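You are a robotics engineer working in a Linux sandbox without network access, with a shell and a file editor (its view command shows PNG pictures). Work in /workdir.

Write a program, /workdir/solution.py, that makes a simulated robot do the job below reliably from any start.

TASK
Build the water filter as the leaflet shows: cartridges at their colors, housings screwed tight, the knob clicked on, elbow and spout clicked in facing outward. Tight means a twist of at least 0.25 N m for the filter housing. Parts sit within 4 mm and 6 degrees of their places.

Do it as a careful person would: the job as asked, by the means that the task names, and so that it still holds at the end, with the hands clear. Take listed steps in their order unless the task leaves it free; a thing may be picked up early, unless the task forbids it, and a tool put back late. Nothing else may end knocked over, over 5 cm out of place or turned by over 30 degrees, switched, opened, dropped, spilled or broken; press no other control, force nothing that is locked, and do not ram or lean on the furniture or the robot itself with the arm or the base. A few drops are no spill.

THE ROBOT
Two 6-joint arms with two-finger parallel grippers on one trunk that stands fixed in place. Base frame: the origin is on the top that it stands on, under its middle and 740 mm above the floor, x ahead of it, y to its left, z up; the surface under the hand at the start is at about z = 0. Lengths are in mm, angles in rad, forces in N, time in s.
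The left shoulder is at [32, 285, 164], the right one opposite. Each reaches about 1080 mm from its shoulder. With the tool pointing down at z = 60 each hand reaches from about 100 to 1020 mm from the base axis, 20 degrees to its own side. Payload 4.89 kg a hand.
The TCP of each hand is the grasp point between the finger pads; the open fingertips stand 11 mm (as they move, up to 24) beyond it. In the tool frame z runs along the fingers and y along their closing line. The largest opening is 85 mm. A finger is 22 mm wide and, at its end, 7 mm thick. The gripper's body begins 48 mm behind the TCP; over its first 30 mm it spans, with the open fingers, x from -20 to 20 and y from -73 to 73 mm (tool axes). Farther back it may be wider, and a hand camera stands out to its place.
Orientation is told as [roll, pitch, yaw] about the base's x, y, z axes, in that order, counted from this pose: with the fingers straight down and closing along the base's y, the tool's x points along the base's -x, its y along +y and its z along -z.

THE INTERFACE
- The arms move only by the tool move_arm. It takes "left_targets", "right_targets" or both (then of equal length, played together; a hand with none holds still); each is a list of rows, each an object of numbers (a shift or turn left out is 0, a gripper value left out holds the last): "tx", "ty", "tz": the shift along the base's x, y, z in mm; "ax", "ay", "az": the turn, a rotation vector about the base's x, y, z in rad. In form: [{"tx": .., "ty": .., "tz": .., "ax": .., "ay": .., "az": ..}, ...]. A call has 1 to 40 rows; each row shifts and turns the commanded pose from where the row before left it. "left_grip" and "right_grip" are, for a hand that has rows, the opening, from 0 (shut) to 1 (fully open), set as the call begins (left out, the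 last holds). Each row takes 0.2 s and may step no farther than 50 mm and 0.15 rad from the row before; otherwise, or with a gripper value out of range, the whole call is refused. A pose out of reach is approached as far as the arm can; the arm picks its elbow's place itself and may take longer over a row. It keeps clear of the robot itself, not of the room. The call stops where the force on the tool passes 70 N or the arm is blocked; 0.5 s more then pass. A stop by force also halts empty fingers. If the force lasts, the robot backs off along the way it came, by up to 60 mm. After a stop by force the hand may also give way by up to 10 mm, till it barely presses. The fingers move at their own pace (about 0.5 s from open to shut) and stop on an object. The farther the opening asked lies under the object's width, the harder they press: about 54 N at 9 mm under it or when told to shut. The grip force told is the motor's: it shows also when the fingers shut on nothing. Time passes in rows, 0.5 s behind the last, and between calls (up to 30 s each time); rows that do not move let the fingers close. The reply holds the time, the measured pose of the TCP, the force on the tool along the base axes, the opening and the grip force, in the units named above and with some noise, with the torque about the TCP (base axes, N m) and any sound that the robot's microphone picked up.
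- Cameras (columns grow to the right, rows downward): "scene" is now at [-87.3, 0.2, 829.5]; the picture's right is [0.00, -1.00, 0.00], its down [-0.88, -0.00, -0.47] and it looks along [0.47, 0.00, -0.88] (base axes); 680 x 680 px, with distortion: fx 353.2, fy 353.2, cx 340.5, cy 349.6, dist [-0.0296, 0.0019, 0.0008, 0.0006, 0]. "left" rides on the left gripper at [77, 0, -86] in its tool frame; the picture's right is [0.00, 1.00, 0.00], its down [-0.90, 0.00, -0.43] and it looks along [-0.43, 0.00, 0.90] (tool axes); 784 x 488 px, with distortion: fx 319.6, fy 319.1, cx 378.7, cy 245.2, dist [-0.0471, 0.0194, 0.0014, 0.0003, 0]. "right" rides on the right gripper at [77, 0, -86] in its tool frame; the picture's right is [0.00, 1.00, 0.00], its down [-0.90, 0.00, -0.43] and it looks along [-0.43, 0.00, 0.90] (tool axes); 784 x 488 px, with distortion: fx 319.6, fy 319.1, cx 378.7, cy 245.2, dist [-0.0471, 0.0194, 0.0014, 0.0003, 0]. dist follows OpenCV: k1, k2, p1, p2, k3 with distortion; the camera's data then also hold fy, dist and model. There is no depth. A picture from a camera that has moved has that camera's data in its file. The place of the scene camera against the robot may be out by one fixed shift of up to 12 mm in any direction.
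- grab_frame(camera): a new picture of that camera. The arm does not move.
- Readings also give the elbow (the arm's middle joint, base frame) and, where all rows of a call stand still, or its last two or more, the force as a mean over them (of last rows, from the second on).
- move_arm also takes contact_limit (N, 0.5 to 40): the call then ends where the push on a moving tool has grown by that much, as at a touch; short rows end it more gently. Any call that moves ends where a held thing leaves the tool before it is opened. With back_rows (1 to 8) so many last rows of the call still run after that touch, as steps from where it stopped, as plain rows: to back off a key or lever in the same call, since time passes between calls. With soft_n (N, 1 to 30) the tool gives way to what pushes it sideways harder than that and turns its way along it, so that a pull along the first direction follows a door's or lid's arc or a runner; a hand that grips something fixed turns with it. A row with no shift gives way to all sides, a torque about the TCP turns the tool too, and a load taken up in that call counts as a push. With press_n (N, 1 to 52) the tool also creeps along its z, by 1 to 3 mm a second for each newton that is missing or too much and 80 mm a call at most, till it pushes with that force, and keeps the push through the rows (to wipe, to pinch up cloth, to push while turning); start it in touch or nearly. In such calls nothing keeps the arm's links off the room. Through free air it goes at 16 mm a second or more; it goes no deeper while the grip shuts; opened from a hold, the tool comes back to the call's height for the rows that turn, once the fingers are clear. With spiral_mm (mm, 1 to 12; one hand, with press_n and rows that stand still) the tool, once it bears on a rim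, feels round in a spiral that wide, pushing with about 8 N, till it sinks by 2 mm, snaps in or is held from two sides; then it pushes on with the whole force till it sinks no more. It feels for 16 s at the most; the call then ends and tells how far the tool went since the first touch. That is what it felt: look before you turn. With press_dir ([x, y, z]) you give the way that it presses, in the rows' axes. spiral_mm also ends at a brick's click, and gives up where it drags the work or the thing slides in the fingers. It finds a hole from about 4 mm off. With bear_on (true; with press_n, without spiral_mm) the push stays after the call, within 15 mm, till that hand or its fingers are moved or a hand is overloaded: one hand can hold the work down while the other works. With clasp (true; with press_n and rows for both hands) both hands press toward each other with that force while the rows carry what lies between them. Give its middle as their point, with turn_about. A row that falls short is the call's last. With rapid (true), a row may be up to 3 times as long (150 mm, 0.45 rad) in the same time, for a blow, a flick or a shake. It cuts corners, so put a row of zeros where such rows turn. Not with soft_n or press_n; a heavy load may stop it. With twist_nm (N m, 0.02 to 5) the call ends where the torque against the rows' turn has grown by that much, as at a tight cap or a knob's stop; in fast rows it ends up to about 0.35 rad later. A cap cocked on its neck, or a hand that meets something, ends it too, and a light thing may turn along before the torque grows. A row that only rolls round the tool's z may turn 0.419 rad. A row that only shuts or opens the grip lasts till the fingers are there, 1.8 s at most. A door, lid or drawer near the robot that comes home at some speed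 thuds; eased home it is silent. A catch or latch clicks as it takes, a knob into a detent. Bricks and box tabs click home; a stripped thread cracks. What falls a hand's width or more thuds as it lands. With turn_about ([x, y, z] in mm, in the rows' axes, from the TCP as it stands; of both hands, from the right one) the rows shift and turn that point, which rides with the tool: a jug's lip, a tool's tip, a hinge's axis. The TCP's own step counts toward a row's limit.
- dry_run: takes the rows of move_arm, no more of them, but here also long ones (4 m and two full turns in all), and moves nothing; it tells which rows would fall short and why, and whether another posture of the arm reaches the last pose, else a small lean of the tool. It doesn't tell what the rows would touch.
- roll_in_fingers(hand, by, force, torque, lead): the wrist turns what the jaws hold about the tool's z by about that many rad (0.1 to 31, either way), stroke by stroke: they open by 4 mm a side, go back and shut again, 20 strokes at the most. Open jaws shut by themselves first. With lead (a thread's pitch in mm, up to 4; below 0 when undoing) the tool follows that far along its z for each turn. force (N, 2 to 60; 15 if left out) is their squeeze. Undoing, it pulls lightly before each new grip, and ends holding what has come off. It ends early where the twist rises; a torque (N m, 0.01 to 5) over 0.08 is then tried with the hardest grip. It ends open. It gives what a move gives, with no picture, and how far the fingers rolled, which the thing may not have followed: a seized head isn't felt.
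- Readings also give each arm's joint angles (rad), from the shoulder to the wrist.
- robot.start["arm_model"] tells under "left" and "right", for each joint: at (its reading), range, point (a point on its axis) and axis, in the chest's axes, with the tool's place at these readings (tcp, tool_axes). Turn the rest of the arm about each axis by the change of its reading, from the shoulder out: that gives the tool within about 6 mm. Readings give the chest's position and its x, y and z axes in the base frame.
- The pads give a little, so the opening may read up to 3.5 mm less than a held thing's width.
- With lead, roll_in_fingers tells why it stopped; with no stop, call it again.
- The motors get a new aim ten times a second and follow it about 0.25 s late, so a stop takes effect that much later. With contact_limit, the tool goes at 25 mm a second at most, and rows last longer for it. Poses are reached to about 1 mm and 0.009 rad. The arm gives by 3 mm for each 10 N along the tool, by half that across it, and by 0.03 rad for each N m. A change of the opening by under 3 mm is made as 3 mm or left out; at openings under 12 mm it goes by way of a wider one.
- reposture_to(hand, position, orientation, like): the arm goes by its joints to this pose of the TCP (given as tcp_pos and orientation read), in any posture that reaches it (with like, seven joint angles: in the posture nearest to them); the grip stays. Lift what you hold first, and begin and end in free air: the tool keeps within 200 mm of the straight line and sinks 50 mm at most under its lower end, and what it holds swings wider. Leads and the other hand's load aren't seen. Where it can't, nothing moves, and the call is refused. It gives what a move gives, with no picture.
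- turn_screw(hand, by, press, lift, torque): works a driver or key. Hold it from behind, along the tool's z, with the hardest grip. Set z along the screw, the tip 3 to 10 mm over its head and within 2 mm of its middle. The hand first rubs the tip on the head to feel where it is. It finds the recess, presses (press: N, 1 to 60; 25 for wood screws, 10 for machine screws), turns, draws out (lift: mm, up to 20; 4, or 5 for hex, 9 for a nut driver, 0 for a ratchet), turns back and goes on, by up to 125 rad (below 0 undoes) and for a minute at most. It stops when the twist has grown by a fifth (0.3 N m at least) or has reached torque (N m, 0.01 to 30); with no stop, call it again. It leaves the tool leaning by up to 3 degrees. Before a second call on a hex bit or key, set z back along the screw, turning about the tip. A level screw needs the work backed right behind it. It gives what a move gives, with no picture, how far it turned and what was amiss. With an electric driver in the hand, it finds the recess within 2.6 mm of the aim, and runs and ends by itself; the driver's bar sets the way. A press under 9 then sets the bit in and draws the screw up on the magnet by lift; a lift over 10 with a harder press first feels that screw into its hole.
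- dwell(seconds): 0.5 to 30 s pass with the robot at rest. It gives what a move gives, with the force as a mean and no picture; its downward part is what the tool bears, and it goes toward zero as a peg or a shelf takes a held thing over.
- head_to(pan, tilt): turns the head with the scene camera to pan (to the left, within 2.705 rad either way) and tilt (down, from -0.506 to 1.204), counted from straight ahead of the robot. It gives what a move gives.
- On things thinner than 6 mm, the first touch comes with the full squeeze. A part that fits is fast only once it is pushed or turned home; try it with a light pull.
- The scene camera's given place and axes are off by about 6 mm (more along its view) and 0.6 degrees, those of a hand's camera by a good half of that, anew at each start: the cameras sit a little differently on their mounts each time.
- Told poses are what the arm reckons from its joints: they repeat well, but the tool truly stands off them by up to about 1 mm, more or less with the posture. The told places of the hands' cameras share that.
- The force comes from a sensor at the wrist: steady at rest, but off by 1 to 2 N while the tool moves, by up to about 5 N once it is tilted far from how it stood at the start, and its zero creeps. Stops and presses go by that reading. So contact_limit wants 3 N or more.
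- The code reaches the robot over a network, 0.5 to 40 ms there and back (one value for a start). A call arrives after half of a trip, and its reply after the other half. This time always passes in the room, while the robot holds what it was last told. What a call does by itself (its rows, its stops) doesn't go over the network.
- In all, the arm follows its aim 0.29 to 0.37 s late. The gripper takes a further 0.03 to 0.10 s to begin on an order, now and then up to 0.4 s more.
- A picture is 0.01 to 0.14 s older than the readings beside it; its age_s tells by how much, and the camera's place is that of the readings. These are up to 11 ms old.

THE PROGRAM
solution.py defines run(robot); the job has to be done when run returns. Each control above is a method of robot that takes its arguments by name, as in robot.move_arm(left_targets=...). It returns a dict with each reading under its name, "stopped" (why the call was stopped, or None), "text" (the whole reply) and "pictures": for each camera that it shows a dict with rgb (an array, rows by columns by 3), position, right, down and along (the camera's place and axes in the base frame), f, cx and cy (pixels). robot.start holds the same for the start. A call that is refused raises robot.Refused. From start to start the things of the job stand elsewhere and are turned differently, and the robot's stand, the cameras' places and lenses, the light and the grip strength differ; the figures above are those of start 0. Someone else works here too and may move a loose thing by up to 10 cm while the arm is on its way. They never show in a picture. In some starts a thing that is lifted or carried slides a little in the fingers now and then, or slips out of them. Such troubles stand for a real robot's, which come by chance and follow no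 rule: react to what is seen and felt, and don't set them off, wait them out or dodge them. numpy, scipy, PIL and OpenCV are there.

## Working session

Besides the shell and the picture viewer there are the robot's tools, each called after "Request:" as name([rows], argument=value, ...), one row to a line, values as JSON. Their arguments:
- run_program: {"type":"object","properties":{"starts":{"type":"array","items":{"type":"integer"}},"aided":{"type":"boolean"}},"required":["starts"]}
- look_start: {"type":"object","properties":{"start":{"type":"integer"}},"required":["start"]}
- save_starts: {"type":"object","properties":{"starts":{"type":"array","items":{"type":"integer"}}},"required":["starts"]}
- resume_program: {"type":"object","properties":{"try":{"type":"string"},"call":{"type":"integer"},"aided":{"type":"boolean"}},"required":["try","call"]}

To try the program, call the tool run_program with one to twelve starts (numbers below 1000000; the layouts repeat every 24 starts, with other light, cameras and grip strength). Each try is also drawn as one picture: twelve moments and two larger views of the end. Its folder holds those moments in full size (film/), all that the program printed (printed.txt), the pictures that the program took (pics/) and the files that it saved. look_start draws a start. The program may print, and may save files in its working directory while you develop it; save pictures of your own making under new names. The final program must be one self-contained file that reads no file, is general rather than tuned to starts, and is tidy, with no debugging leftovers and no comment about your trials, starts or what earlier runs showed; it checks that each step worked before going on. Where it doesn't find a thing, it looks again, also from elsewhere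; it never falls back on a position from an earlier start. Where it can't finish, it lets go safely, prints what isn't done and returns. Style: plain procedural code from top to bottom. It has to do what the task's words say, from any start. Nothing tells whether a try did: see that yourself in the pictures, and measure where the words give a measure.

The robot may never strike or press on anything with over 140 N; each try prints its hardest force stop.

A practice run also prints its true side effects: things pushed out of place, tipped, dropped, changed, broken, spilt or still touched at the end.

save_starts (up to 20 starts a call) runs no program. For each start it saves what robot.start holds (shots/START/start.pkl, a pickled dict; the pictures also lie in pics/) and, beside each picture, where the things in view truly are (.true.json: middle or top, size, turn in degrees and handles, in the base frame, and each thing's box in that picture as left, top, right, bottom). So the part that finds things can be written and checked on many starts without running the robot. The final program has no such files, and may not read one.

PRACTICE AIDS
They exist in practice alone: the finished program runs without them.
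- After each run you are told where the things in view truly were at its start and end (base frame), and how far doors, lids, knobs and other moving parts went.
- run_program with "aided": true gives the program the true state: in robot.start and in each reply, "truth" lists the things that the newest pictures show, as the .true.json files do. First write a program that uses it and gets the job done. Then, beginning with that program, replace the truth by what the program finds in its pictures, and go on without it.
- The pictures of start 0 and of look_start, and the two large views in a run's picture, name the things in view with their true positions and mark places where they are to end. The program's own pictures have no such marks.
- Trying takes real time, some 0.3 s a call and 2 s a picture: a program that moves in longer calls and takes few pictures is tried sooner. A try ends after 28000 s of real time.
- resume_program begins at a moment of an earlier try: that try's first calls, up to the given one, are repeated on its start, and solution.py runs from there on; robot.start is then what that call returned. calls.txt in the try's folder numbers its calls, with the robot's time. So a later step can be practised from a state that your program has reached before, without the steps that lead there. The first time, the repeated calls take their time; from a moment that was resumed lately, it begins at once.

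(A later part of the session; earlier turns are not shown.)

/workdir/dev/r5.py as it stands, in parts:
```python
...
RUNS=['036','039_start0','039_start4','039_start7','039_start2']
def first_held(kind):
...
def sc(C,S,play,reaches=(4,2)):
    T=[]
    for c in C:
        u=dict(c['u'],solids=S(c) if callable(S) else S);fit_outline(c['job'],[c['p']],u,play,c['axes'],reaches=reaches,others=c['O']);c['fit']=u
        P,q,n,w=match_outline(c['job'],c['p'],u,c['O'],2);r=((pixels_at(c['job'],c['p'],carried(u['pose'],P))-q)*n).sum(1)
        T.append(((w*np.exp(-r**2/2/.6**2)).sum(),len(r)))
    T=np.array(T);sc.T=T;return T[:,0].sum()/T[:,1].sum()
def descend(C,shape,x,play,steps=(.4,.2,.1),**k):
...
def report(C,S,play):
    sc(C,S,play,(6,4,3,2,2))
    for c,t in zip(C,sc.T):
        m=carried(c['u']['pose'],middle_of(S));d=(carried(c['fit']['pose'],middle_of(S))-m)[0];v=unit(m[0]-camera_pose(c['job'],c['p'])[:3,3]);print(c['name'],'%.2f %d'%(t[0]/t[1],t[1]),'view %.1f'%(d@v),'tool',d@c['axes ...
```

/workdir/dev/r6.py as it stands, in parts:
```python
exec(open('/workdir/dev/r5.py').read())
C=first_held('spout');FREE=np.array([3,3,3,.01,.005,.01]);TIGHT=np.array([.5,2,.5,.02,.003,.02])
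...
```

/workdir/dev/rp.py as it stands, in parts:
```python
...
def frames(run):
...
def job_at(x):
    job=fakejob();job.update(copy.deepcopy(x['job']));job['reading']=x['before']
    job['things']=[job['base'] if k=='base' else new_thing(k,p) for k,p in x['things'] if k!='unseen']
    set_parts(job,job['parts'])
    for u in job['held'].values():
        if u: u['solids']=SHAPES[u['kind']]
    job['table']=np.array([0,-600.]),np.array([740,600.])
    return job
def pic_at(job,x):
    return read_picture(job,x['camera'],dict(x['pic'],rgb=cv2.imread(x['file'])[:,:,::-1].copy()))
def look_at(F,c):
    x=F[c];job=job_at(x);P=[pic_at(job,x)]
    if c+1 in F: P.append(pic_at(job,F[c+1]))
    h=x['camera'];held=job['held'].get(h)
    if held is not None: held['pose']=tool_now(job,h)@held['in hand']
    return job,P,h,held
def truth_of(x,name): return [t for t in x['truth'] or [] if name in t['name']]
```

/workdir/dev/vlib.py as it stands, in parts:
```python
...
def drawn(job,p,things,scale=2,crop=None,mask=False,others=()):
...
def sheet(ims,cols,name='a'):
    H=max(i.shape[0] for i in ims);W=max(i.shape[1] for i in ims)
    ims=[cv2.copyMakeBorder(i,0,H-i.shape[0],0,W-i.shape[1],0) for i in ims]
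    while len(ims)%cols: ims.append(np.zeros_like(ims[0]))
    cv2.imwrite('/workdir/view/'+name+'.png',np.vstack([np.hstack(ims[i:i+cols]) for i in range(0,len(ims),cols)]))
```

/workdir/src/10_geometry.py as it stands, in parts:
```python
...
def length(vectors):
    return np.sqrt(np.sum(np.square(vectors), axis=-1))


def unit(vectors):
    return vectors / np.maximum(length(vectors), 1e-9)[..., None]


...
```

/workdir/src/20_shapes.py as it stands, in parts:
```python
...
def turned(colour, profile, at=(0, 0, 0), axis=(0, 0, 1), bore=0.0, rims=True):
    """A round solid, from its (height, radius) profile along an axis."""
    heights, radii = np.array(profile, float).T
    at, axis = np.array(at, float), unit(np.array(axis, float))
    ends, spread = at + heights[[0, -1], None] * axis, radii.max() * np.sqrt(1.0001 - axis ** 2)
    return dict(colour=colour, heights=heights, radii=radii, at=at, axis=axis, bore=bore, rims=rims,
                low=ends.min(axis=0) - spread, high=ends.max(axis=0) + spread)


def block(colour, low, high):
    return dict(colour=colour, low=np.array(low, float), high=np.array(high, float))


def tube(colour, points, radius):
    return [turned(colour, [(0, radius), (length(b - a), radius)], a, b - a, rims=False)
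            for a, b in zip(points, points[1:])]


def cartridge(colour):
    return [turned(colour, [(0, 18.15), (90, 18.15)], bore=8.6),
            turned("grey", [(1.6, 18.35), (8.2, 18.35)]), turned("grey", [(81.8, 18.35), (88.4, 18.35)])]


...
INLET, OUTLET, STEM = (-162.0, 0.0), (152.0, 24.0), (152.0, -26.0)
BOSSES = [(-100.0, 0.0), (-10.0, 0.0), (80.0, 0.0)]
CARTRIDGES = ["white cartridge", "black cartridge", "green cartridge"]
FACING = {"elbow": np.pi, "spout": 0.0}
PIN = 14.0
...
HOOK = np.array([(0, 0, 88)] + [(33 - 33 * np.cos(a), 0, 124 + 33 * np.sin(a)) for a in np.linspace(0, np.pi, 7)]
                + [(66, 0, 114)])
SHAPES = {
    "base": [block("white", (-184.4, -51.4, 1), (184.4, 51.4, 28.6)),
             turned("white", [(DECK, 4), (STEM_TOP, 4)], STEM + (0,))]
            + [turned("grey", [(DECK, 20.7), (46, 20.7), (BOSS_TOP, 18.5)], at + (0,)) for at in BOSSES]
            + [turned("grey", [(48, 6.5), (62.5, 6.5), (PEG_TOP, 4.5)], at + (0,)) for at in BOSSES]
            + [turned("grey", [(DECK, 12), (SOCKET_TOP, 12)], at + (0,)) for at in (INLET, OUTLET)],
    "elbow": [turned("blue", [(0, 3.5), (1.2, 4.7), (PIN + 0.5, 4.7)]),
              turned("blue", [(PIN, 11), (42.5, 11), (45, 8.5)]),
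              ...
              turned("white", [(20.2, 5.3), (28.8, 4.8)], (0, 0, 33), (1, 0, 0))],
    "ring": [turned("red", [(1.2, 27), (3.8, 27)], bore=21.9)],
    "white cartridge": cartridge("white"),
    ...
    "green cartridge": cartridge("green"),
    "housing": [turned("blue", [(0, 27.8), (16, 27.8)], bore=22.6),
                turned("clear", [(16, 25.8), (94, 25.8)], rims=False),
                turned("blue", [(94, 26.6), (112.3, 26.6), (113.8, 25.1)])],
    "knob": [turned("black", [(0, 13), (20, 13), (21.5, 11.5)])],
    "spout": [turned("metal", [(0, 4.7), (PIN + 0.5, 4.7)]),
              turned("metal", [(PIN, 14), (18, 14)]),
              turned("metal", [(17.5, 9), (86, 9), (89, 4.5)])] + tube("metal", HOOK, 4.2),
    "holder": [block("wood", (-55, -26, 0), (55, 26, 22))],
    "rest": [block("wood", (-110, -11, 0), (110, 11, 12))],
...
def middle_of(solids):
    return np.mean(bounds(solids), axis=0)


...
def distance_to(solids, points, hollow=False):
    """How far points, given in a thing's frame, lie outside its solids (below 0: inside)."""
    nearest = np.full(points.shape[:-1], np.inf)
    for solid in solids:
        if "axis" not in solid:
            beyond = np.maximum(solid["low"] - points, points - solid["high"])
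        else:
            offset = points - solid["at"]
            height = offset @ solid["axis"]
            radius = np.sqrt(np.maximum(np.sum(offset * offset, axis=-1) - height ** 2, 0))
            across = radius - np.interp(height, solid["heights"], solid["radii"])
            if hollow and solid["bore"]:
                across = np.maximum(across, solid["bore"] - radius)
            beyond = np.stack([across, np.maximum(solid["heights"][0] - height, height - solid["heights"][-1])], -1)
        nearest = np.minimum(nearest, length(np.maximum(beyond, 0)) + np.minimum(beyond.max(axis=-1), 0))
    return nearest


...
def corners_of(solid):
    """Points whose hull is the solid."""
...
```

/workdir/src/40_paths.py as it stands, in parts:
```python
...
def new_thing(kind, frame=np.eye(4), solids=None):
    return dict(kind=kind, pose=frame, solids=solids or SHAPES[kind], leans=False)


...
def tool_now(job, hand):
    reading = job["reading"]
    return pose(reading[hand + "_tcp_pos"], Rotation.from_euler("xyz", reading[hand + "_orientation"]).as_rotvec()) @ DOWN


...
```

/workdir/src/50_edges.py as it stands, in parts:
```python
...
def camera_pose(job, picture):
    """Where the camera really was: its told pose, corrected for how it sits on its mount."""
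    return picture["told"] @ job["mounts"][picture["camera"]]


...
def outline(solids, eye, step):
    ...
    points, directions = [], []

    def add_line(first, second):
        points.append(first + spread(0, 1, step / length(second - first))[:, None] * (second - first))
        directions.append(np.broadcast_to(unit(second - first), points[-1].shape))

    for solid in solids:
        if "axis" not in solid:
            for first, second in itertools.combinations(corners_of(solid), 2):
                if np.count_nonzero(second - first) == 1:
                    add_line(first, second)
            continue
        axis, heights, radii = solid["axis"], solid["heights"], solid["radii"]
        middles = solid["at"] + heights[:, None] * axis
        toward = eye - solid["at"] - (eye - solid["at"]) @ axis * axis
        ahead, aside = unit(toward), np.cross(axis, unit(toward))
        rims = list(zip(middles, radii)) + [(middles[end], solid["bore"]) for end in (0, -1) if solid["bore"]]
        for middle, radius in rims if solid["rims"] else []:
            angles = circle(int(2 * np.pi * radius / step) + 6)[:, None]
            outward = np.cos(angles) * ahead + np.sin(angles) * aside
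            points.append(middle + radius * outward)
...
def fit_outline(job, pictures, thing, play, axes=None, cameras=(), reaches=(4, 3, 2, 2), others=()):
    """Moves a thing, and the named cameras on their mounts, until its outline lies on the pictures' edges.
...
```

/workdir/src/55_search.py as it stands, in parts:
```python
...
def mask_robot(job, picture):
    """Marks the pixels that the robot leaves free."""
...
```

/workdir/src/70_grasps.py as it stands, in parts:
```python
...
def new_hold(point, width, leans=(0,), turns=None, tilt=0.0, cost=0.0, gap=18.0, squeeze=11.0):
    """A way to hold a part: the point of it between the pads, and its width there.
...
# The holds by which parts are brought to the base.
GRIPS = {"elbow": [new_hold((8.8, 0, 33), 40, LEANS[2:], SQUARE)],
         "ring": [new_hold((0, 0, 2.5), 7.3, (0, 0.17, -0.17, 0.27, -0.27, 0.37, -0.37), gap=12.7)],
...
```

View /workdir/view/a.png

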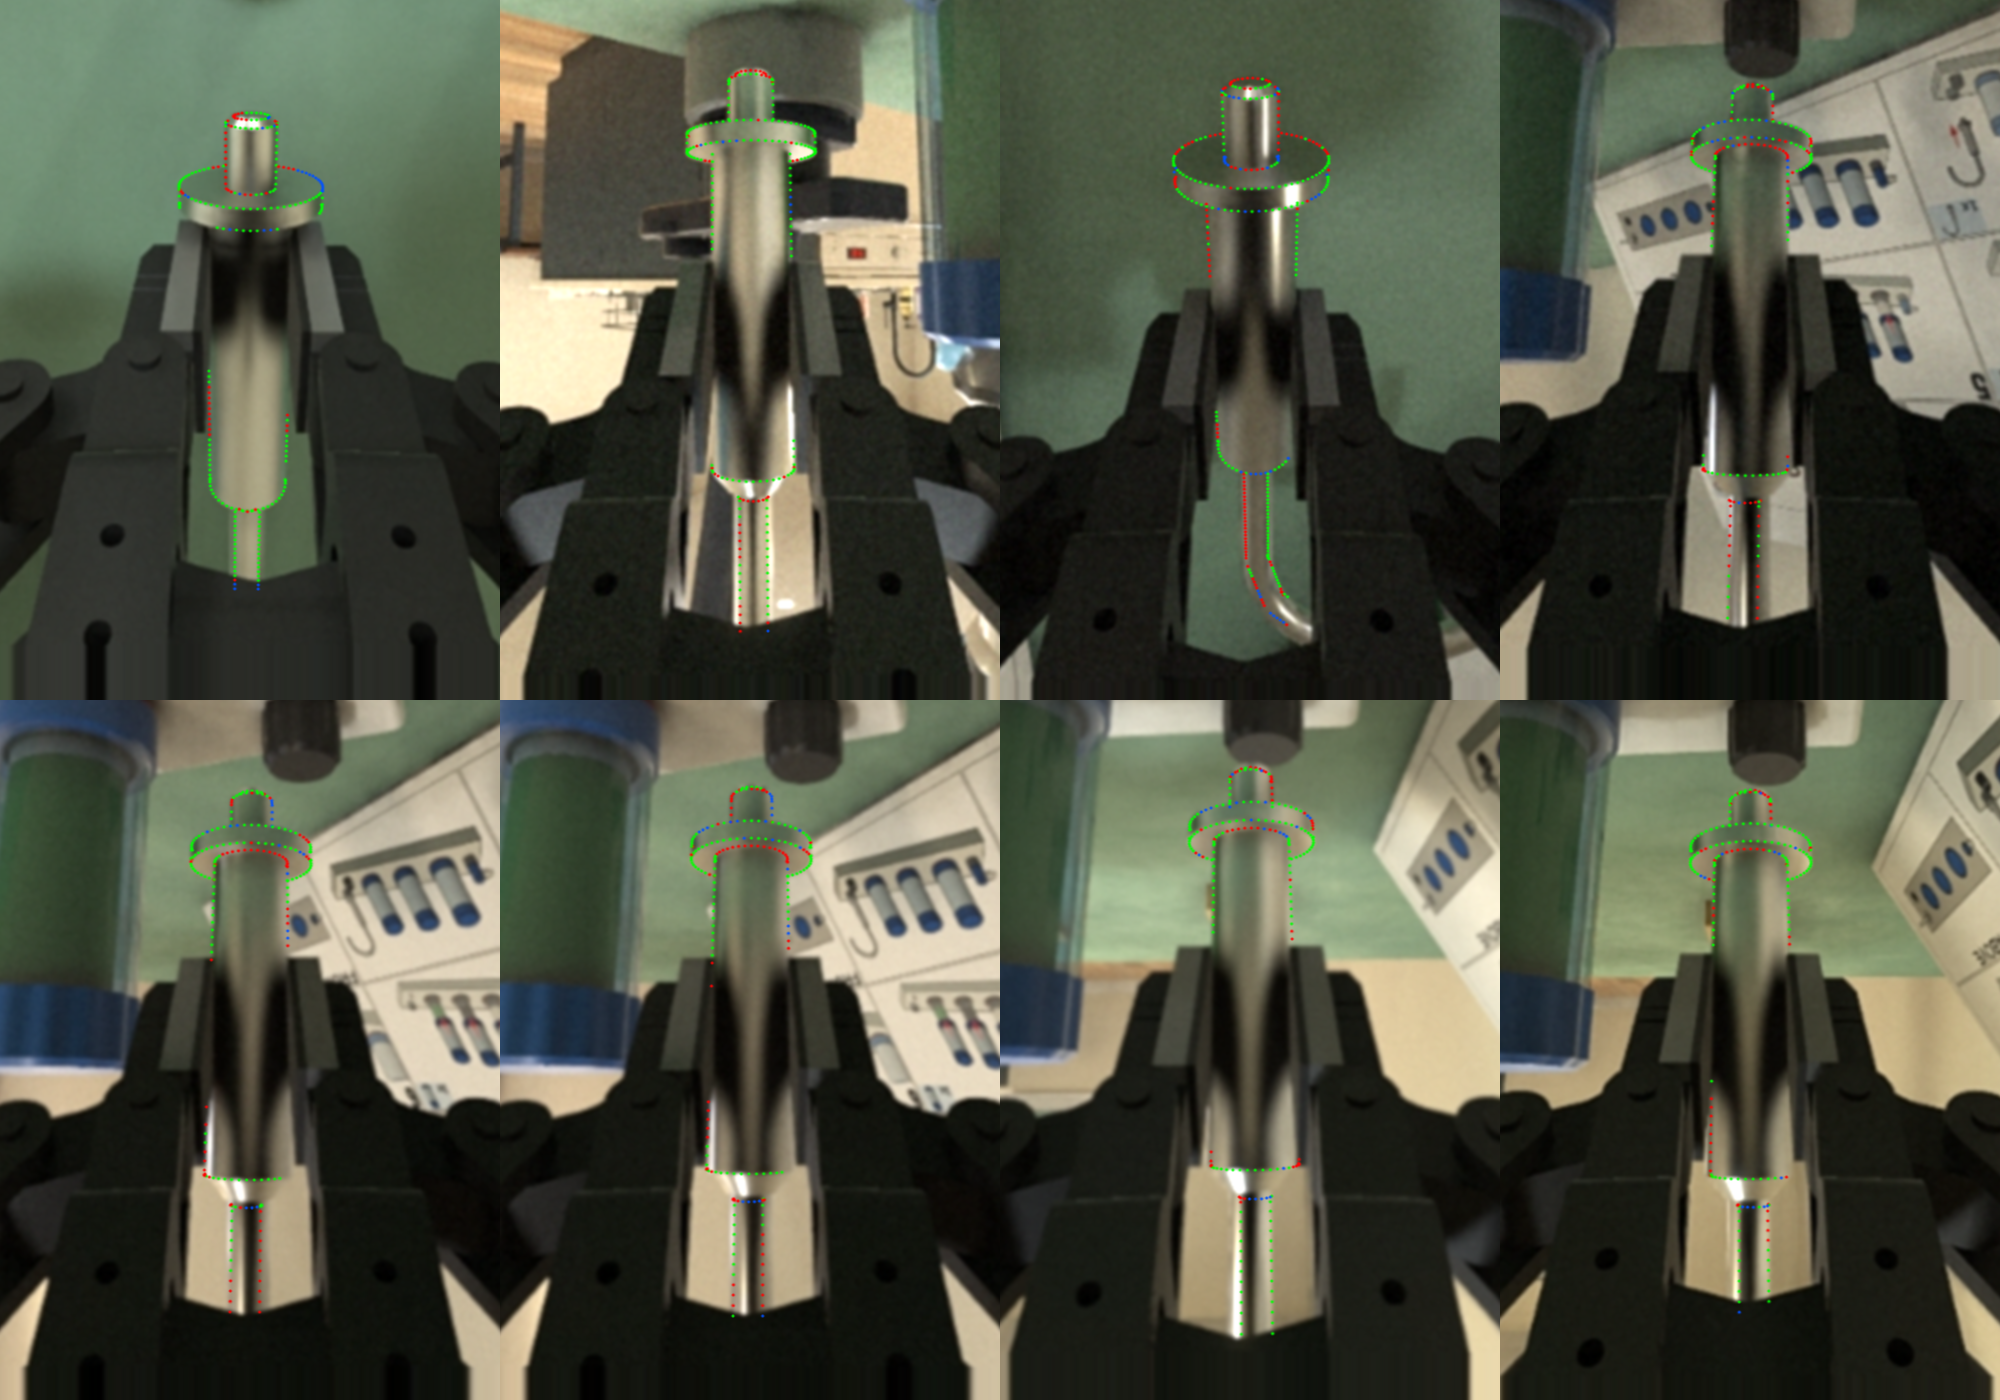

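```bash
cd /workdir; python3 - <<'E'
s=open('src/20_shapes.py').read()
a=s.index('    "elbow": [turned');b=s.index('    "ring": [turned')
s=s[:a]+'''    "elbow": [turned("blue", [(0, 3.6), (1.2, 4.9), (PIN + 0.5, 4.9)]),
              turned("blue", [(PIN, 10.8), (42, 10.8), (45, 8)]),
              turned("white", [(9.5, 7), (21, 7)], (0, 0, 33.1), (1, 0, 0)),
              turned("white", [(20.6, 5.7), (29.6, 4.8)], (0, 0, 33.1), (1, 0, 0))],
'''+s[b:]
a=s.index('    "spout": [turned');b=s.index('    "holder": [block')
s=s[:a]+'''    "spout": [turned("metal", [(0, 3.6), (1.2, 4.9), (PIN + 0.5, 4.9)]),
              turned("metal", [(PIN, 14), (18, 14)]),
              turned("metal", [(17.5, 8.5), (84, 8.5), (89.5, 4.2)])] + tube("metal", HOOK, 3.9),
'''+s[b:]
open('src/20_shapes.py','w').write(s)
s=open('src/70_grasps.py').read()
s=s.replace("new_hold((8.8, 0, 33), 40","new_hold((9.7, 0, 33), 40")
open('src/70_grasps.py','w').write(s)
E
cat > dev/r8.py <<'E'
exec(open('/workdir/dev/r5.py').read())
C=[]
for run in RUNS:
    F=frames(run);n=0;last=-99
    for c,x in F.items():
        h=x['camera']
        if h=='scene' or c<33 or len(x['job']['parts'])>0 or c-last<12: continue
        job,P,h,held=look_at(F,c);p=P[0];b=job['base']
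        if length(camera_pose(job,p)[:3,3]-b['pose'][:3,3])>330: continue
        last=c;n+=1
        if n>3: break
        C.append(dict(job=job,p=p,u=b,O=[held] if held else [],axes=b['pose'],name=(run,c)))
    for c in list(F)[-0:33]:
        x=F[c];h=x['camera']
        if h=='scene' or c>33 or c<17 or c%4 not in (0,): continue
        x['job']['mounts']=F[[k for k in F if k>33][0]]['job']['mounts'];x['job']['base']=F[[k for k in F if k>33][0]]['job']['base']
        job=job_at(x);p=pic_at(job,x);b=job['base']
        if length(camera_pose(job,p)[:3,3]-b['pose'][:3,3])<330: C.append(dict(job=job,p=p,u=b,O=[],axes=b['pose'],name=(run,c)))
print(len(C));PLAY=np.array([3,3,.5,.001,.001,.02])
def shape(x):
    return ([block("white", (-x[0], -x[1], x[2]), (x[0], x[1], x[3])),
             turned("white", [(x[4], x[5]), (x[6], x[5])], STEM + (0,))]
            + [turned("grey", [(x[4], x[7]), (x[8], x[7]), (x[9], x[10])], at + (0,)) for at in BOSSES]
            + [turned("grey", [(x[9]-1, x[11]), (x[12], x[11]), (x[13], x[14])], at + (0,)) for at in BOSSES]
            + [turned("grey", [(x[4], x[15]), (x[16], x[15])], at + (0,),bore=x[17]) for at in (INLET, OUTLET)])
x0=[184.4,51.4,1,28.6,30,4,40.5,20.7,46,49,18.5,6.5,62.5,65,4.5,12,45,6.5]
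x=descend(C,shape,x0,PLAY,steps=(.5,.25),reaches=(3,2))
print(list(x.round(2)))
report(C,shape(x),PLAY)
sheet([drawn(c['job'],c['p'],[c['fit']],2,(1000,600),others=c['O']) for c in C[:6]],2)
E
OMP_NUM_THREADS=1 timeout 570 python3 dev/r8.py > view/r8.txt 2>&1 &
cat > dev/r9.py <<'E'
exec(open('/workdir/dev/r5.py').read())
FREE=np.array([3,3,3,.02,.005,.02]);TIGHT=np.array([.6,2,.6,.02,.003,.02])
C=first_held('housing');report(C,SHAPES['housing'],FREE)
def shape(x):
    return [turned("blue", [(0, x[0]), (x[1], x[0])], bore=x[2]),
                turned("clear", [(x[1], x[3]), (x[4], x[3])], rims=False),
                turned("blue", [(x[4], x[5]), (x[6], x[5]), (x[7], x[8])])]
x=descend(C,shape,[27.8,16,22.6,25.8,94,26.6,112.3,113.8,25.1],TIGHT,reaches=(4,3,2));report(C,shape(x),FREE)
sheet([drawn(c['job'],c['p'],[c['fit']],2,(500,700)) for c in C[:8]],4,'b')
C=first_held('knob');report(C,SHAPES['knob'],FREE)
def shape(x): return [turned("black", [(0, x[0]), (x[1], x[0]), (x[2], x[3])])]
x=descend(C,shape,[13,20,21.5,11.5],TIGHT,reaches=(4,3,2));report(C,shape(x),FREE)
C=first_held('cartridge');report(C,SHAPES['white cartridge'],FREE)
E
OMP_NUM_THREADS=1 python3 dev/r9.py; wait; cat view/r8.txt
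```

```text
('036', 547) 0.58 282 view 1.6 tool [ 0.43 -0.48  2.12] part [ 0.55  0.35 -2.12]
('036', 647) 0.77 343 view 2.2 tool [ 0.75 -0.07  2.63] part [ 1.8  -0.07 -2.05]
('036', 755) 0.73 308 view 0.1 tool [ 1.92 -1.39  0.84] part [-0.74 -1.39 -1.96]
('039_start0', 43) 0.60 606 view 0.8 tool [ 0.15 -0.1   1.  ] part [ 1.   -0.1   0.08]
('039_start0', 61) 0.47 435 view 0.7 tool [0.4  0.79 0.93] part [ 1.    0.79 -0.18]
('039_start0', 355) 0.72 317 view 1.2 tool [1.52 0.64 1.83] part [ 0.72  0.64 -2.26]
('039_start0', 443) 0.68 298 view 0.2 tool [ 1.51 -0.38  0.84] part [-0.45 -0.38 -1.67]
('039_start0', 533) 0.66 334 view -0.2 tool [1.52 0.39 0.4 ] part [-0.77  0.39 -1.36]
('039_start4', 266) 0.59 371 view 0.1 tool [1.65 1.43 0.72] part [ 0.08  1.43 -1.8 ]
('039_start4', 359) 0.56 373 view -0.1 tool [1.58 1.22 0.47] part [-0.13  1.22 -1.64]
('039_start4', 447) 0.39 389 view 0.2 tool [0.16 0.67 0.35] part [ 0.31  0.67 -0.22]
('039_start7', 339) 0.44 340 view 3.0 tool [-1.68  1.31  2.63] part [ 3.06  1.31 -0.63]
('039_start7', 424) 0.29 382 view -0.2 tool [-0.22 -0.42 -0.25] part [-0.21 -0.42  0.26]
('039_start7', 516) 0.68 338 view 0.7 tool [0.91 0.3  1.05] part [ 0.12  0.3  -1.38]
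('039_start2', 311) 0.41 284 view 2.6 tool [-0.82  0.19  2.47] part [ 0.07  0.84 -2.47]
('039_start2', 395) 0.54 337 view 0.6 tool [ 0.34 -0.19  0.7 ] part [ 0.53 -0.19 -0.57]
('039_start2', 486) 0.49 332 view 0.3 tool [ 0.71 -0.16  0.58] part [ 0.28 -0.16 -0.87]
0.519560638776837
[ 27.8  16.   21.4  25.8  94.   26.6 113.1 113.8  23.9] 0.5645288370307027
[ 28.   16.   20.8  25.8  94.   26.6 112.7 113.8  24.1] 0.5827858450693059
[ 28.   16.   20.8  25.8  94.   26.6 112.7 113.8  24.1] 0.5827858450693059
('036', 547) 0.56 295 view 1.2 tool [ 0.34 -0.5   1.54] part [ 0.46  0.4  -1.54]
('036', 647) 0.79 333 view 1.9 tool [ 0.66 -0.08  2.23] part [ 1.52 -0.08 -1.76]
('036', 755) 0.72 307 view 0.0 tool [ 1.81 -1.36  0.69] part [-0.77 -1.36 -1.77]
('039_start0', 43) 0.60 572 view 1.0 tool [ 0.14 -0.07  1.21] part [ 1.21 -0.07  0.13]
('039_start0', 61) 0.54 403 view 1.4 tool [0.28 1.02 1.59] part [1.61 1.02 0.09]
('039_start0', 355) 0.67 307 view 0.9 tool [1.42 0.65 1.46] part [ 0.46  0.65 -1.99]
('039_start0', 443) 0.70 302 view 0.2 tool [ 1.39 -0.38  0.73] part [-0.45 -0.38 -1.51]
('039_start0', 533) 0.68 337 view 0.1 tool [1.34 0.4  0.56] part [-0.53  0.4  -1.35]
('039_start4', 266) 0.64 319 view 0.2 tool [1.55 1.4  0.89] part [ 0.26  1.4  -1.77]
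('039_start4', 359) 0.61 330 view 0.1 tool [1.49 1.19 0.65] part [ 0.07  1.19 -1.63]
('039_start4', 447) 0.42 350 view 0.4 tool [0.15 0.65 0.48] part [ 0.45  0.65 -0.23]
('039_start7', 339) 0.41 344 view 3.3 tool [-1.61  1.37  2.91] part [ 3.21  1.37 -0.88]
('039_start7', 424) 0.45 337 view -0.9 tool [ 1.07 -0.28 -0.57] part [-0.74 -0.28 -0.96]
('039_start7', 516) 0.73 342 view 0.8 tool [0.74 0.31 1.19] part [ 0.34  0.31 -1.36]
('039_start2', 311) 0.45 291 view 1.6 tool [-0.72  0.1   1.41] part [ 0.13  0.71 -1.41]
('039_start2', 395) 0.55 303 view 0.7 tool [ 0.23 -0.18  0.82] part [ 0.68 -0.18 -0.51]
('039_start2', 486) 0.52 296 view 0.5 tool [ 0.6  -0.15  0.69] part [ 0.43 -0.15 -0.81]
('036', 866) 0.53 122 view 1.8 tool [-0.47 -1.36  1.86] part [-0.33 -1.39 -1.86]
('039_start0', 624) 0.50 109 view 1.9 tool [-0.39  0.99  2.08] part [ 0.93  0.53 -2.08]
('039_start4', 545) 0.53 83 view -0.6 tool [ 0.51 -0.12 -0.34] part [-0.58 -0.17  0.15]
('039_start7', 606) 0.42 113 view 1.6 tool [-0.41 -0.84  1.7 ] part [-0.05 -0.86 -1.74]
('039_start2', 579) 0.38 123 view 2.0 tool [-1.04 -0.03  1.7 ] part [ 0.37 -0.14 -1.95]
0.43988419217328567
[13.  19.6 21.5 11.1] 0.5126159320964288
[12.8 19.4 21.9 10.9] 0.5288383298920855
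[12.9 19.7 22.  11. ] 0.5495229906196448
('036', 866) 0.62 116 view 0.7 tool [ 0.22 -1.22  1.06] part [-0.84 -0.91 -1.06]
('039_start0', 624) 0.59 108 view 0.2 tool [0.67 0.81 0.71] part [-0.02  1.05 -0.71]
('039_start4', 545) 0.71 86 view -0.6 tool [ 0.69  0.05 -0.25] part [-0.73 -0.01  0.  ]
('039_start7', 606) 0.45 112 view -0.4 tool [ 0.76 -0.65  0.11] part [-0.62 -0.77  0.16]
('039_start2', 579) 0.48 120 view 1.2 tool [-0.71 -0.17  1.01] part [ 0.26 -0.25 -1.19]
('036', 313) 0.64 256 view -1.7 tool [ 2.73 -0.74 -0.26] part [-2.47  1.38  0.26]
('036', 350) 0.34 280 view -0.3 tool [ 0.96 -0.79  0.17] part [-1.03 -0.52 -0.49]
('036', 498) 0.62 259 view 1.6 tool [-0.77 -1.    1.38] part [-0.66 -1.08 -1.38]
('036', 525) 0.64 312 view -0.4 tool [ 0.89 -1.    0.05] part [ 0.09 -1.22 -0.54]
('039_start0', 297) 0.63 243 view -0.8 tool [ 0.16 -0.22 -0.88] part [-0.18  0.2   0.88]
('039_start0', 314) 0.60 240 view 1.2 tool [-0.21 -0.27  1.32] part [ 0.04  0.37 -1.31]
('039_start0', 338) 0.57 273 view 1.0 tool [-0.18 -0.21  1.03] part [ 0.04  0.56 -0.91]
('039_start4', 202) 0.50 242 view 1.4 tool [-0.44  1.11  1.44] part [-0.8   0.88 -1.44]
('039_start4', 225) 0.59 274 view 1.1 tool [-0.02  0.94  1.23] part [-0.8   0.66 -1.15]
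('039_start4', 243) 0.61 232 view 1.1 tool [-0.74  0.66  0.81] part [ 0.74  0.24 -1.01]
('039_start7', 267) 0.52 249 view -1.3 tool [ 0.48 -0.65 -1.27] part [-0.63  0.51  1.27]
('039_start7', 291) 0.65 252 view 1.5 tool [-0.56 -0.96  1.39] part [-0.02 -1.11 -1.39]
('039_start7', 316) 0.52 277 view 0.1 tool [-0.36  0.57 -0.11] part [ 0.49 -0.42  0.23]
('039_start2', 251) 0.58 311 view 1.0 tool [-0.3  -0.21  0.98] part [-0.73 -0.4  -0.64]
('039_start2', 273) 0.62 284 view 1.5 tool [-0.68 -0.34  1.39] part [-1.12 -0.32 -1.08]
('039_start2', 293) 0.64 252 view 0.9 tool [ 0.45 -0.36  1.35] part [ 0.57  0.05 -1.35]
12
0.4325666471681501
[183.9  49.9   1.5  28.6  29.5   4.   39.5  20.7  45.5  49.   18.5   6.5  62.   64.    4.5  12.   45.    7. ] 0.5810718201110013
[184.15  49.9    1.5   28.6   29.5    4.    39.25  20.7   45.5   49.    18.5    6.25  62.    64.     4.5   12.    45.     6.75] 0.5889383116373262
[np.float64(184.15), np.float64(49.9), np.float64(1.5), np.float64(28.6), np.float64(29.5), np.float64(4.0), np.float64(39.25), np.float64(20.7), np.float64(45.5), np.float64(49.0), np.float64(18.5), np.float64(6.25), np.float64(62.0), np.float64(64.0), np.float64(4.5), np.float64(12.0), np.float64(45.0), np.float64(6.75)]
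('036', 37) 0.98 56 view 1.1 tool [ 0.68 -1.37  0.06] part [ 0.68 -1.37  0.06]
('036', 49) 0.63 354 view 0.0 tool [ 0.1  -0.28  0.65] part [ 0.1  -0.28  0.65]
('036', 63) 0.63 348 view 0.8 tool [ 0.23 -1.73  1.42] part [ 0.23 -1.73  1.42]
('039_start0', 61) 0.75 363 view 2.3 tool [0.47 2.7  0.14] part [0.47 2.7  0.14]
('039_start0', 93) 0.72 627 view -1.4 tool [-1.31 -1.18 -0.73] part [-1.31 -1.18 -0.73]
('039_start0', 110) 0.63 554 view -2.1 tool [-0.69 -2.74  0.89] part [-0.69 -2.74  0.89]
('039_start4', 47) 0.64 258 view 1.3 tool [-0.73  1.88  0.14] part [-0.73  1.88  0.14]
('039_start4', 61) 0.59 501 view 0.2 tool [ 0.5  -0.08  0.26] part [ 0.5  -0.08  0.26]
('039_start7', 44) 0.64 146 view -0.7 tool [-0.54 -1.52  0.39] part [-0.54 -1.52  0.39]
('039_start7', 56) 0.55 111 view -0.2 tool [-0.09 -0.54  0.13] part [-0.09 -0.54  0.13]
('039_start2', 37) 0.63 115 view -0.1 tool [ 0.33 -2.6  -0.26] part [ 0.33 -2.6  -0.26]
('039_start2', 51) 0.53 399 view -0.4 tool [ 0.3  -0.91 -0.35] part [ 0.3  -0.91 -0.35]
```

View /workdir/view/a.png

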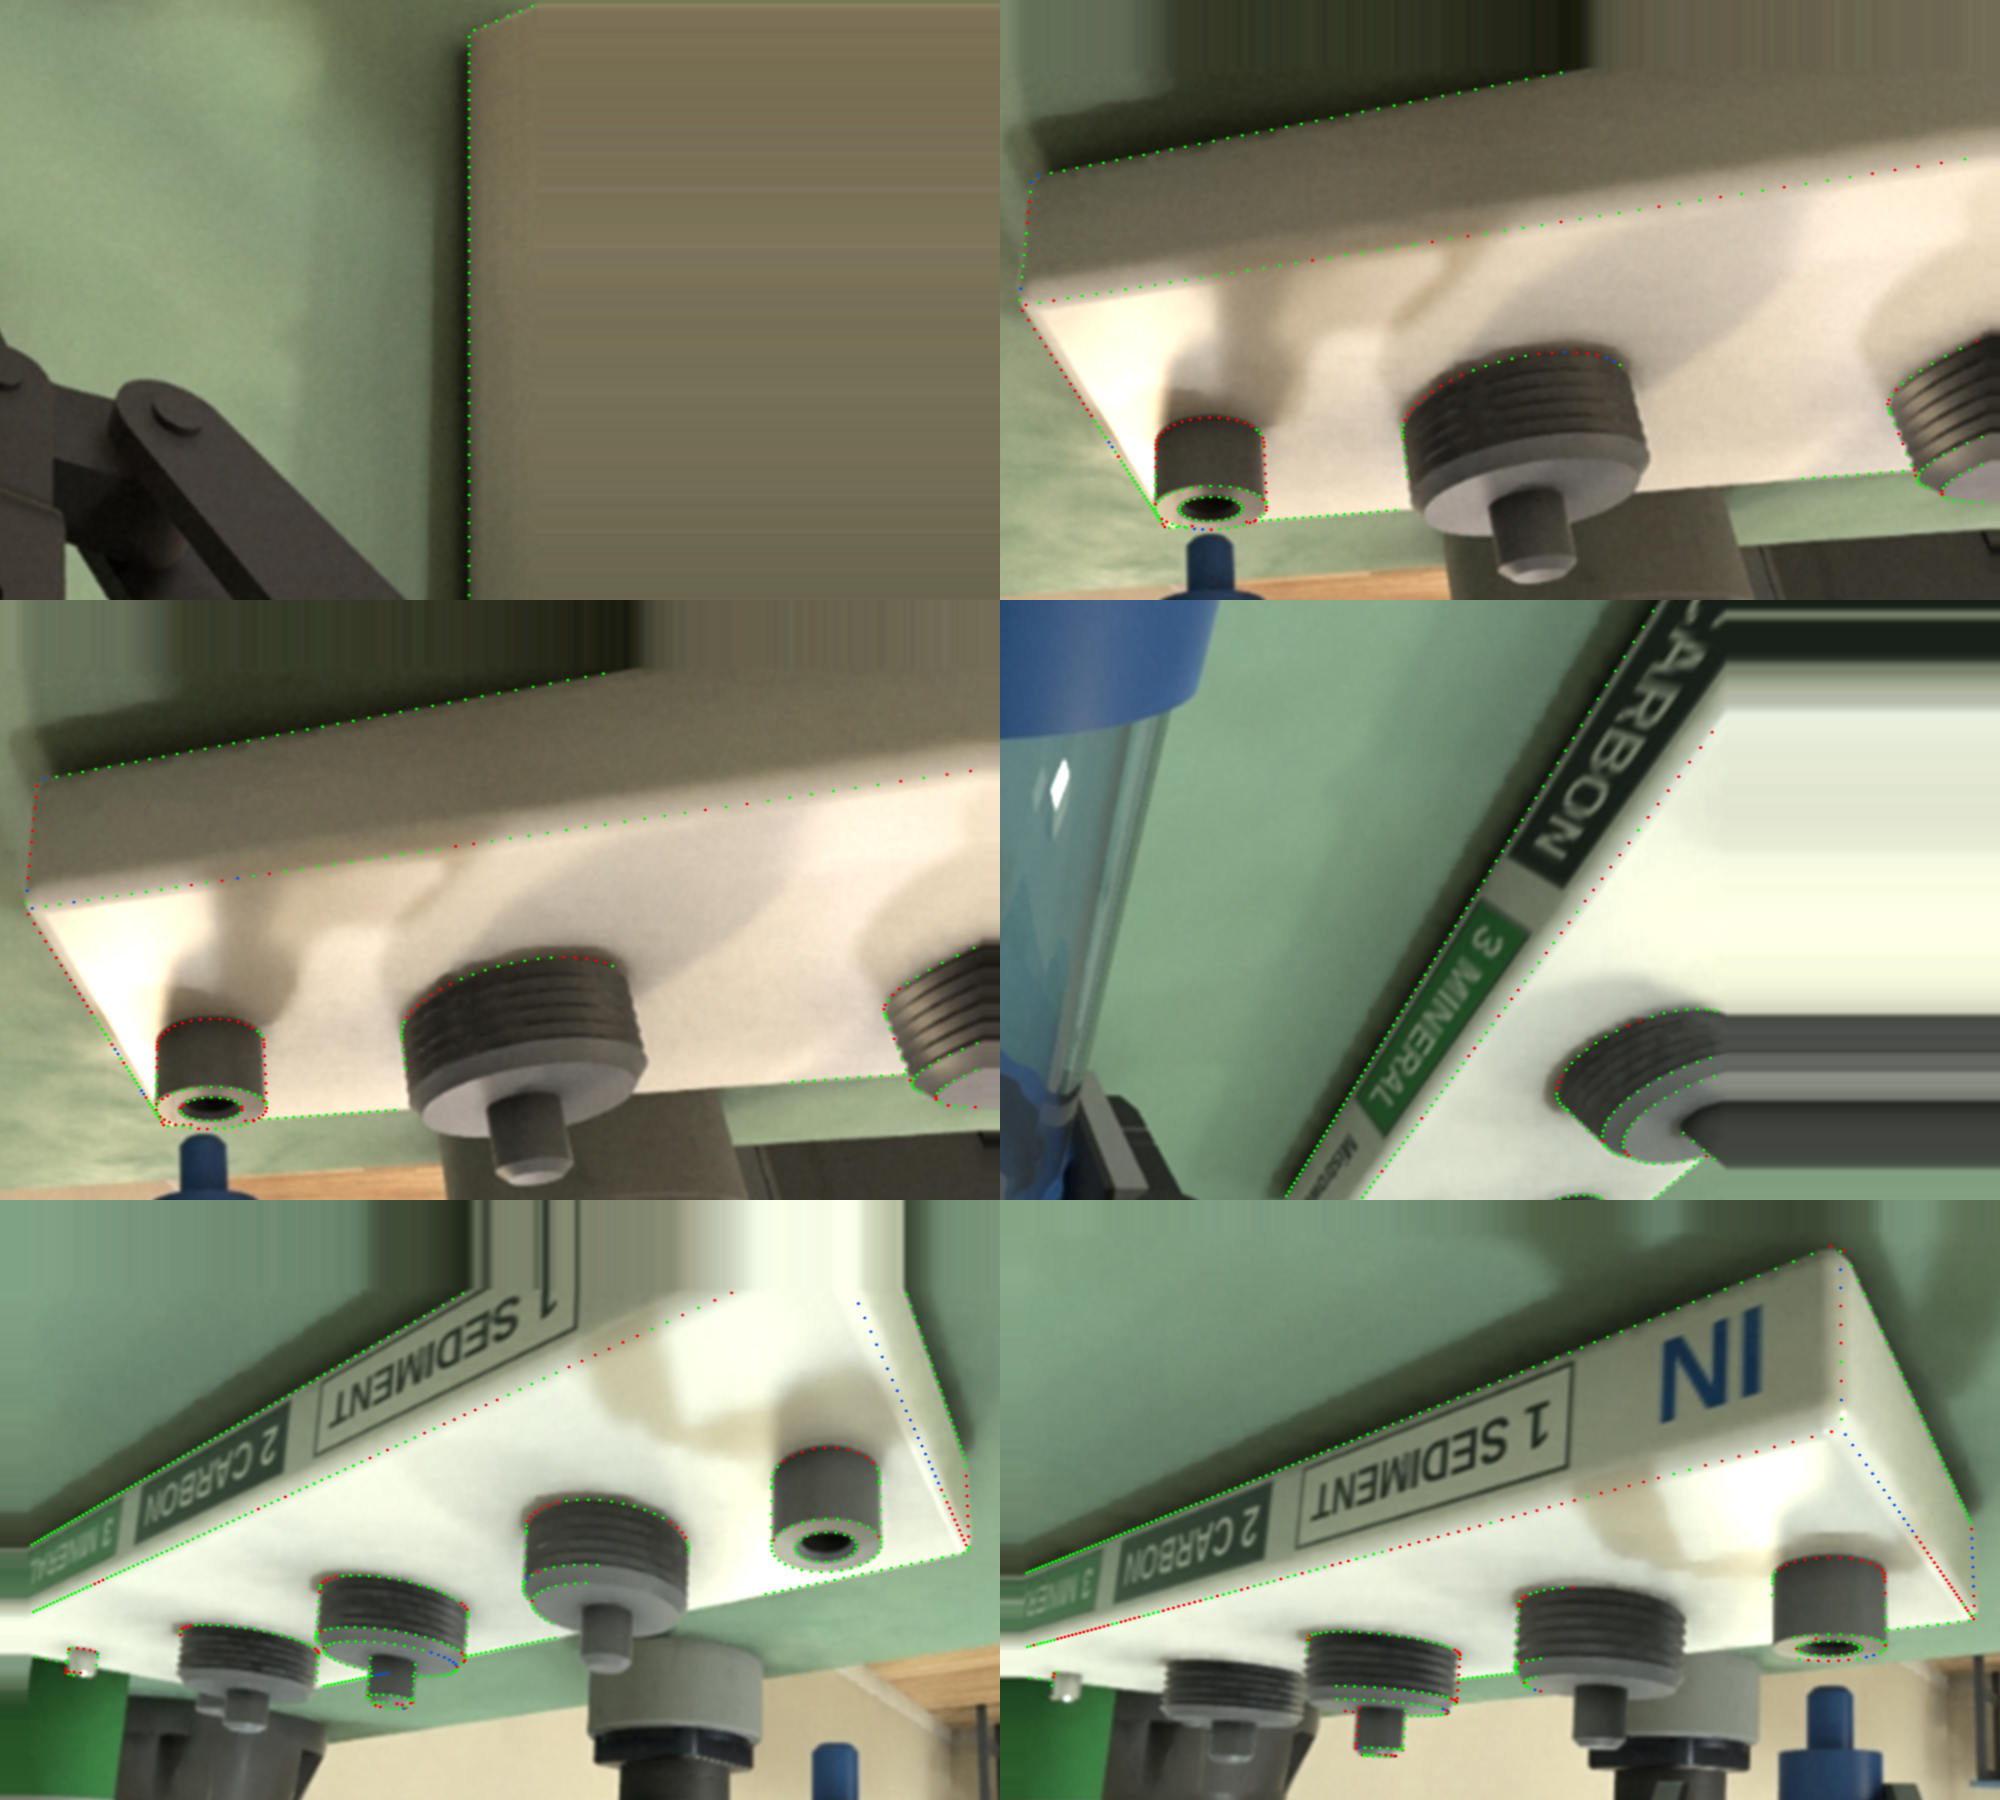

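```bash
cd /workdir; python3 - <<'E'
s=open('src/20_shapes.py').read()
s=s.replace('''def block(colour, low, high):
    return dict(colour=colour, low=np.array(low, float), high=np.array(high, float))''','''def block(colour, low, high, rounding=0.0):
    return dict(colour=colour, low=np.array(low, float), high=np.array(high, float), rounding=rounding)''')
s=s.replace("bore=bore, rims=rims,\n","bore=bore, rims=rims, rounding=0.0,\n")
s=s.replace('beyond = np.maximum(solid["low"] - points, points - solid["high"])','beyond = np.maximum(solid["low"] - points, points - solid["high"]) + solid["rounding"]')
s=s.replace('''        nearest = np.minimum(nearest, length(np.maximum(beyond, 0)) + np.minimum(beyond.max(axis=-1), 0))
''','''        distance = length(np.maximum(beyond, 0)) + np.minimum(beyond.max(axis=-1), 0)
        nearest = np.minimum(nearest, distance - solid["rounding"])
''')
s=s.replace('''[(0, 13), (20, 13), (21.5, 11.5)]''','''[(0, 12.9), (19.8, 12.9), (22, 11)]''')
s=s.replace('''[(0, 27.8), (16, 27.8)], bore=22.6''','''[(0, 27.9), (16, 27.9)], bore=22.6''').replace("(112.3, 26.6), (113.8, 25.1)","(112.5, 26.6), (113.8, 24.4)")
open('src/20_shapes.py','w').write(s)
s=open('src/50_edges.py').read()
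s=s.replace('''            for first, second in itertools.combinations(corners_of(solid), 2):
                if np.count_nonzero(second - first) == 1:
                    add_line(first, second)
            continue
''','''            # A rounded edge shows only where it is a silhouette.
            half = (solid["high"] - solid["low"]) / 2 - solid["rounding"]
            for i, signs in itertools.product(range(3), itertools.product((-1, 1), repeat=2)):
                corner, along = np.insert(signs, i, 0), np.eye(3)[i]
                middle = middle_of([solid]) + corner * half
                outward = unit(np.cross(along, eye - middle))
                outward = outward * np.sign(outward @ corner) * solid["rounding"]
                if np.all(outward * corner >= 0):
                    add_line(middle + outward - half * along, middle + outward + half * along)
            continue
''')
open('src/50_edges.py','w').write(s)
E
cat > dev/r8.py <<'E'
exec(open('/workdir/dev/r5.py').read())
C=[]
for run in RUNS:
    F=frames(run);last=-99;n=0
    for c,x in F.items():
        h=x['camera']
        if h=='scene' or c<33 or len(x['job']['parts'])>3 or c-last<20: continue
        if length(np.array(x['pic']['position'])-x['job']['base']['pose'][:3,3])>300: continue
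        job,P,h,held=look_at(F,c);p=P[0];b=job['base']
        p=dict(p, robot=p["robot"][length(p["robot"][:, :3] - tool_now(job,h)[:3, 3]) < 100]);mask_robot(job,p)
        last=c;n+=1
        if n>5: break
        C.append(dict(job=job,p=p,u=b,O=([held] if held else [])+[new_thing(k,b['pose']@s) for k,s in job['parts']],axes=b['pose'],name=(run,c),t=truth_of(x,'base')))
print(len(C));PLAY=np.array([3,3,1,.003,.003,.02])
def shape(x):
    return ([block("white", (-x[0], -x[1], x[2]), (x[0], x[1], x[3]),x[18]),
             turned("white", [(x[4], x[5]), (x[6], x[5])], STEM + (0,))]
            + [turned("grey", [(x[4], x[7]), (x[8], x[7]), (x[9], x[10])], at + (0,)) for at in BOSSES]
            + [turned("grey", [(x[9]-1, x[11]), (x[12], x[11]), (x[13], x[14])], at + (0,)) for at in BOSSES]
            + [turned("grey", [(x[4], x[15]), (x[16], x[15])], at + (0,),bore=x[17]) for at in (INLET, OUTLET)])
x0=[185,52,0,30,30,4,40,20.7,46,49,18.5,6.3,62.3,64.5,4.5,12,45,6.75,4]
def sc2(x):
    return sc(C,shape(x),PLAY,(3,2))
for c in C:
    u=dict(c['u'],solids=shape(x0));fit_outline(c['job'],[c['p']],u,PLAY,c['axes'],reaches=(6,4,3,2),others=c['O']);c['u']=u
for r in 2,3,4,5,6: print(r,sc2(x0[:-1]+[r]),flush=True)
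sheet([drawn(c['job'],c['p'],[c['u']],2,(1000,600),others=c['O']) for c in C[1:24:4]],2)
if len(sys.argv)>1:
    x0[-1]=float(sys.argv[1]);x=descend(C,shape,x0,PLAY,steps=(.4,.2),reaches=(2,));print(x.round(2).tolist())
E
OMP_NUM_THREADS=1 timeout 570 python3 dev/r8.py
```

```text
25
2 0.5151680307966516
3 0.5401499225711562
4 0.57606119719757
5 0.6046112961288799
6 0.6102024286846519
```

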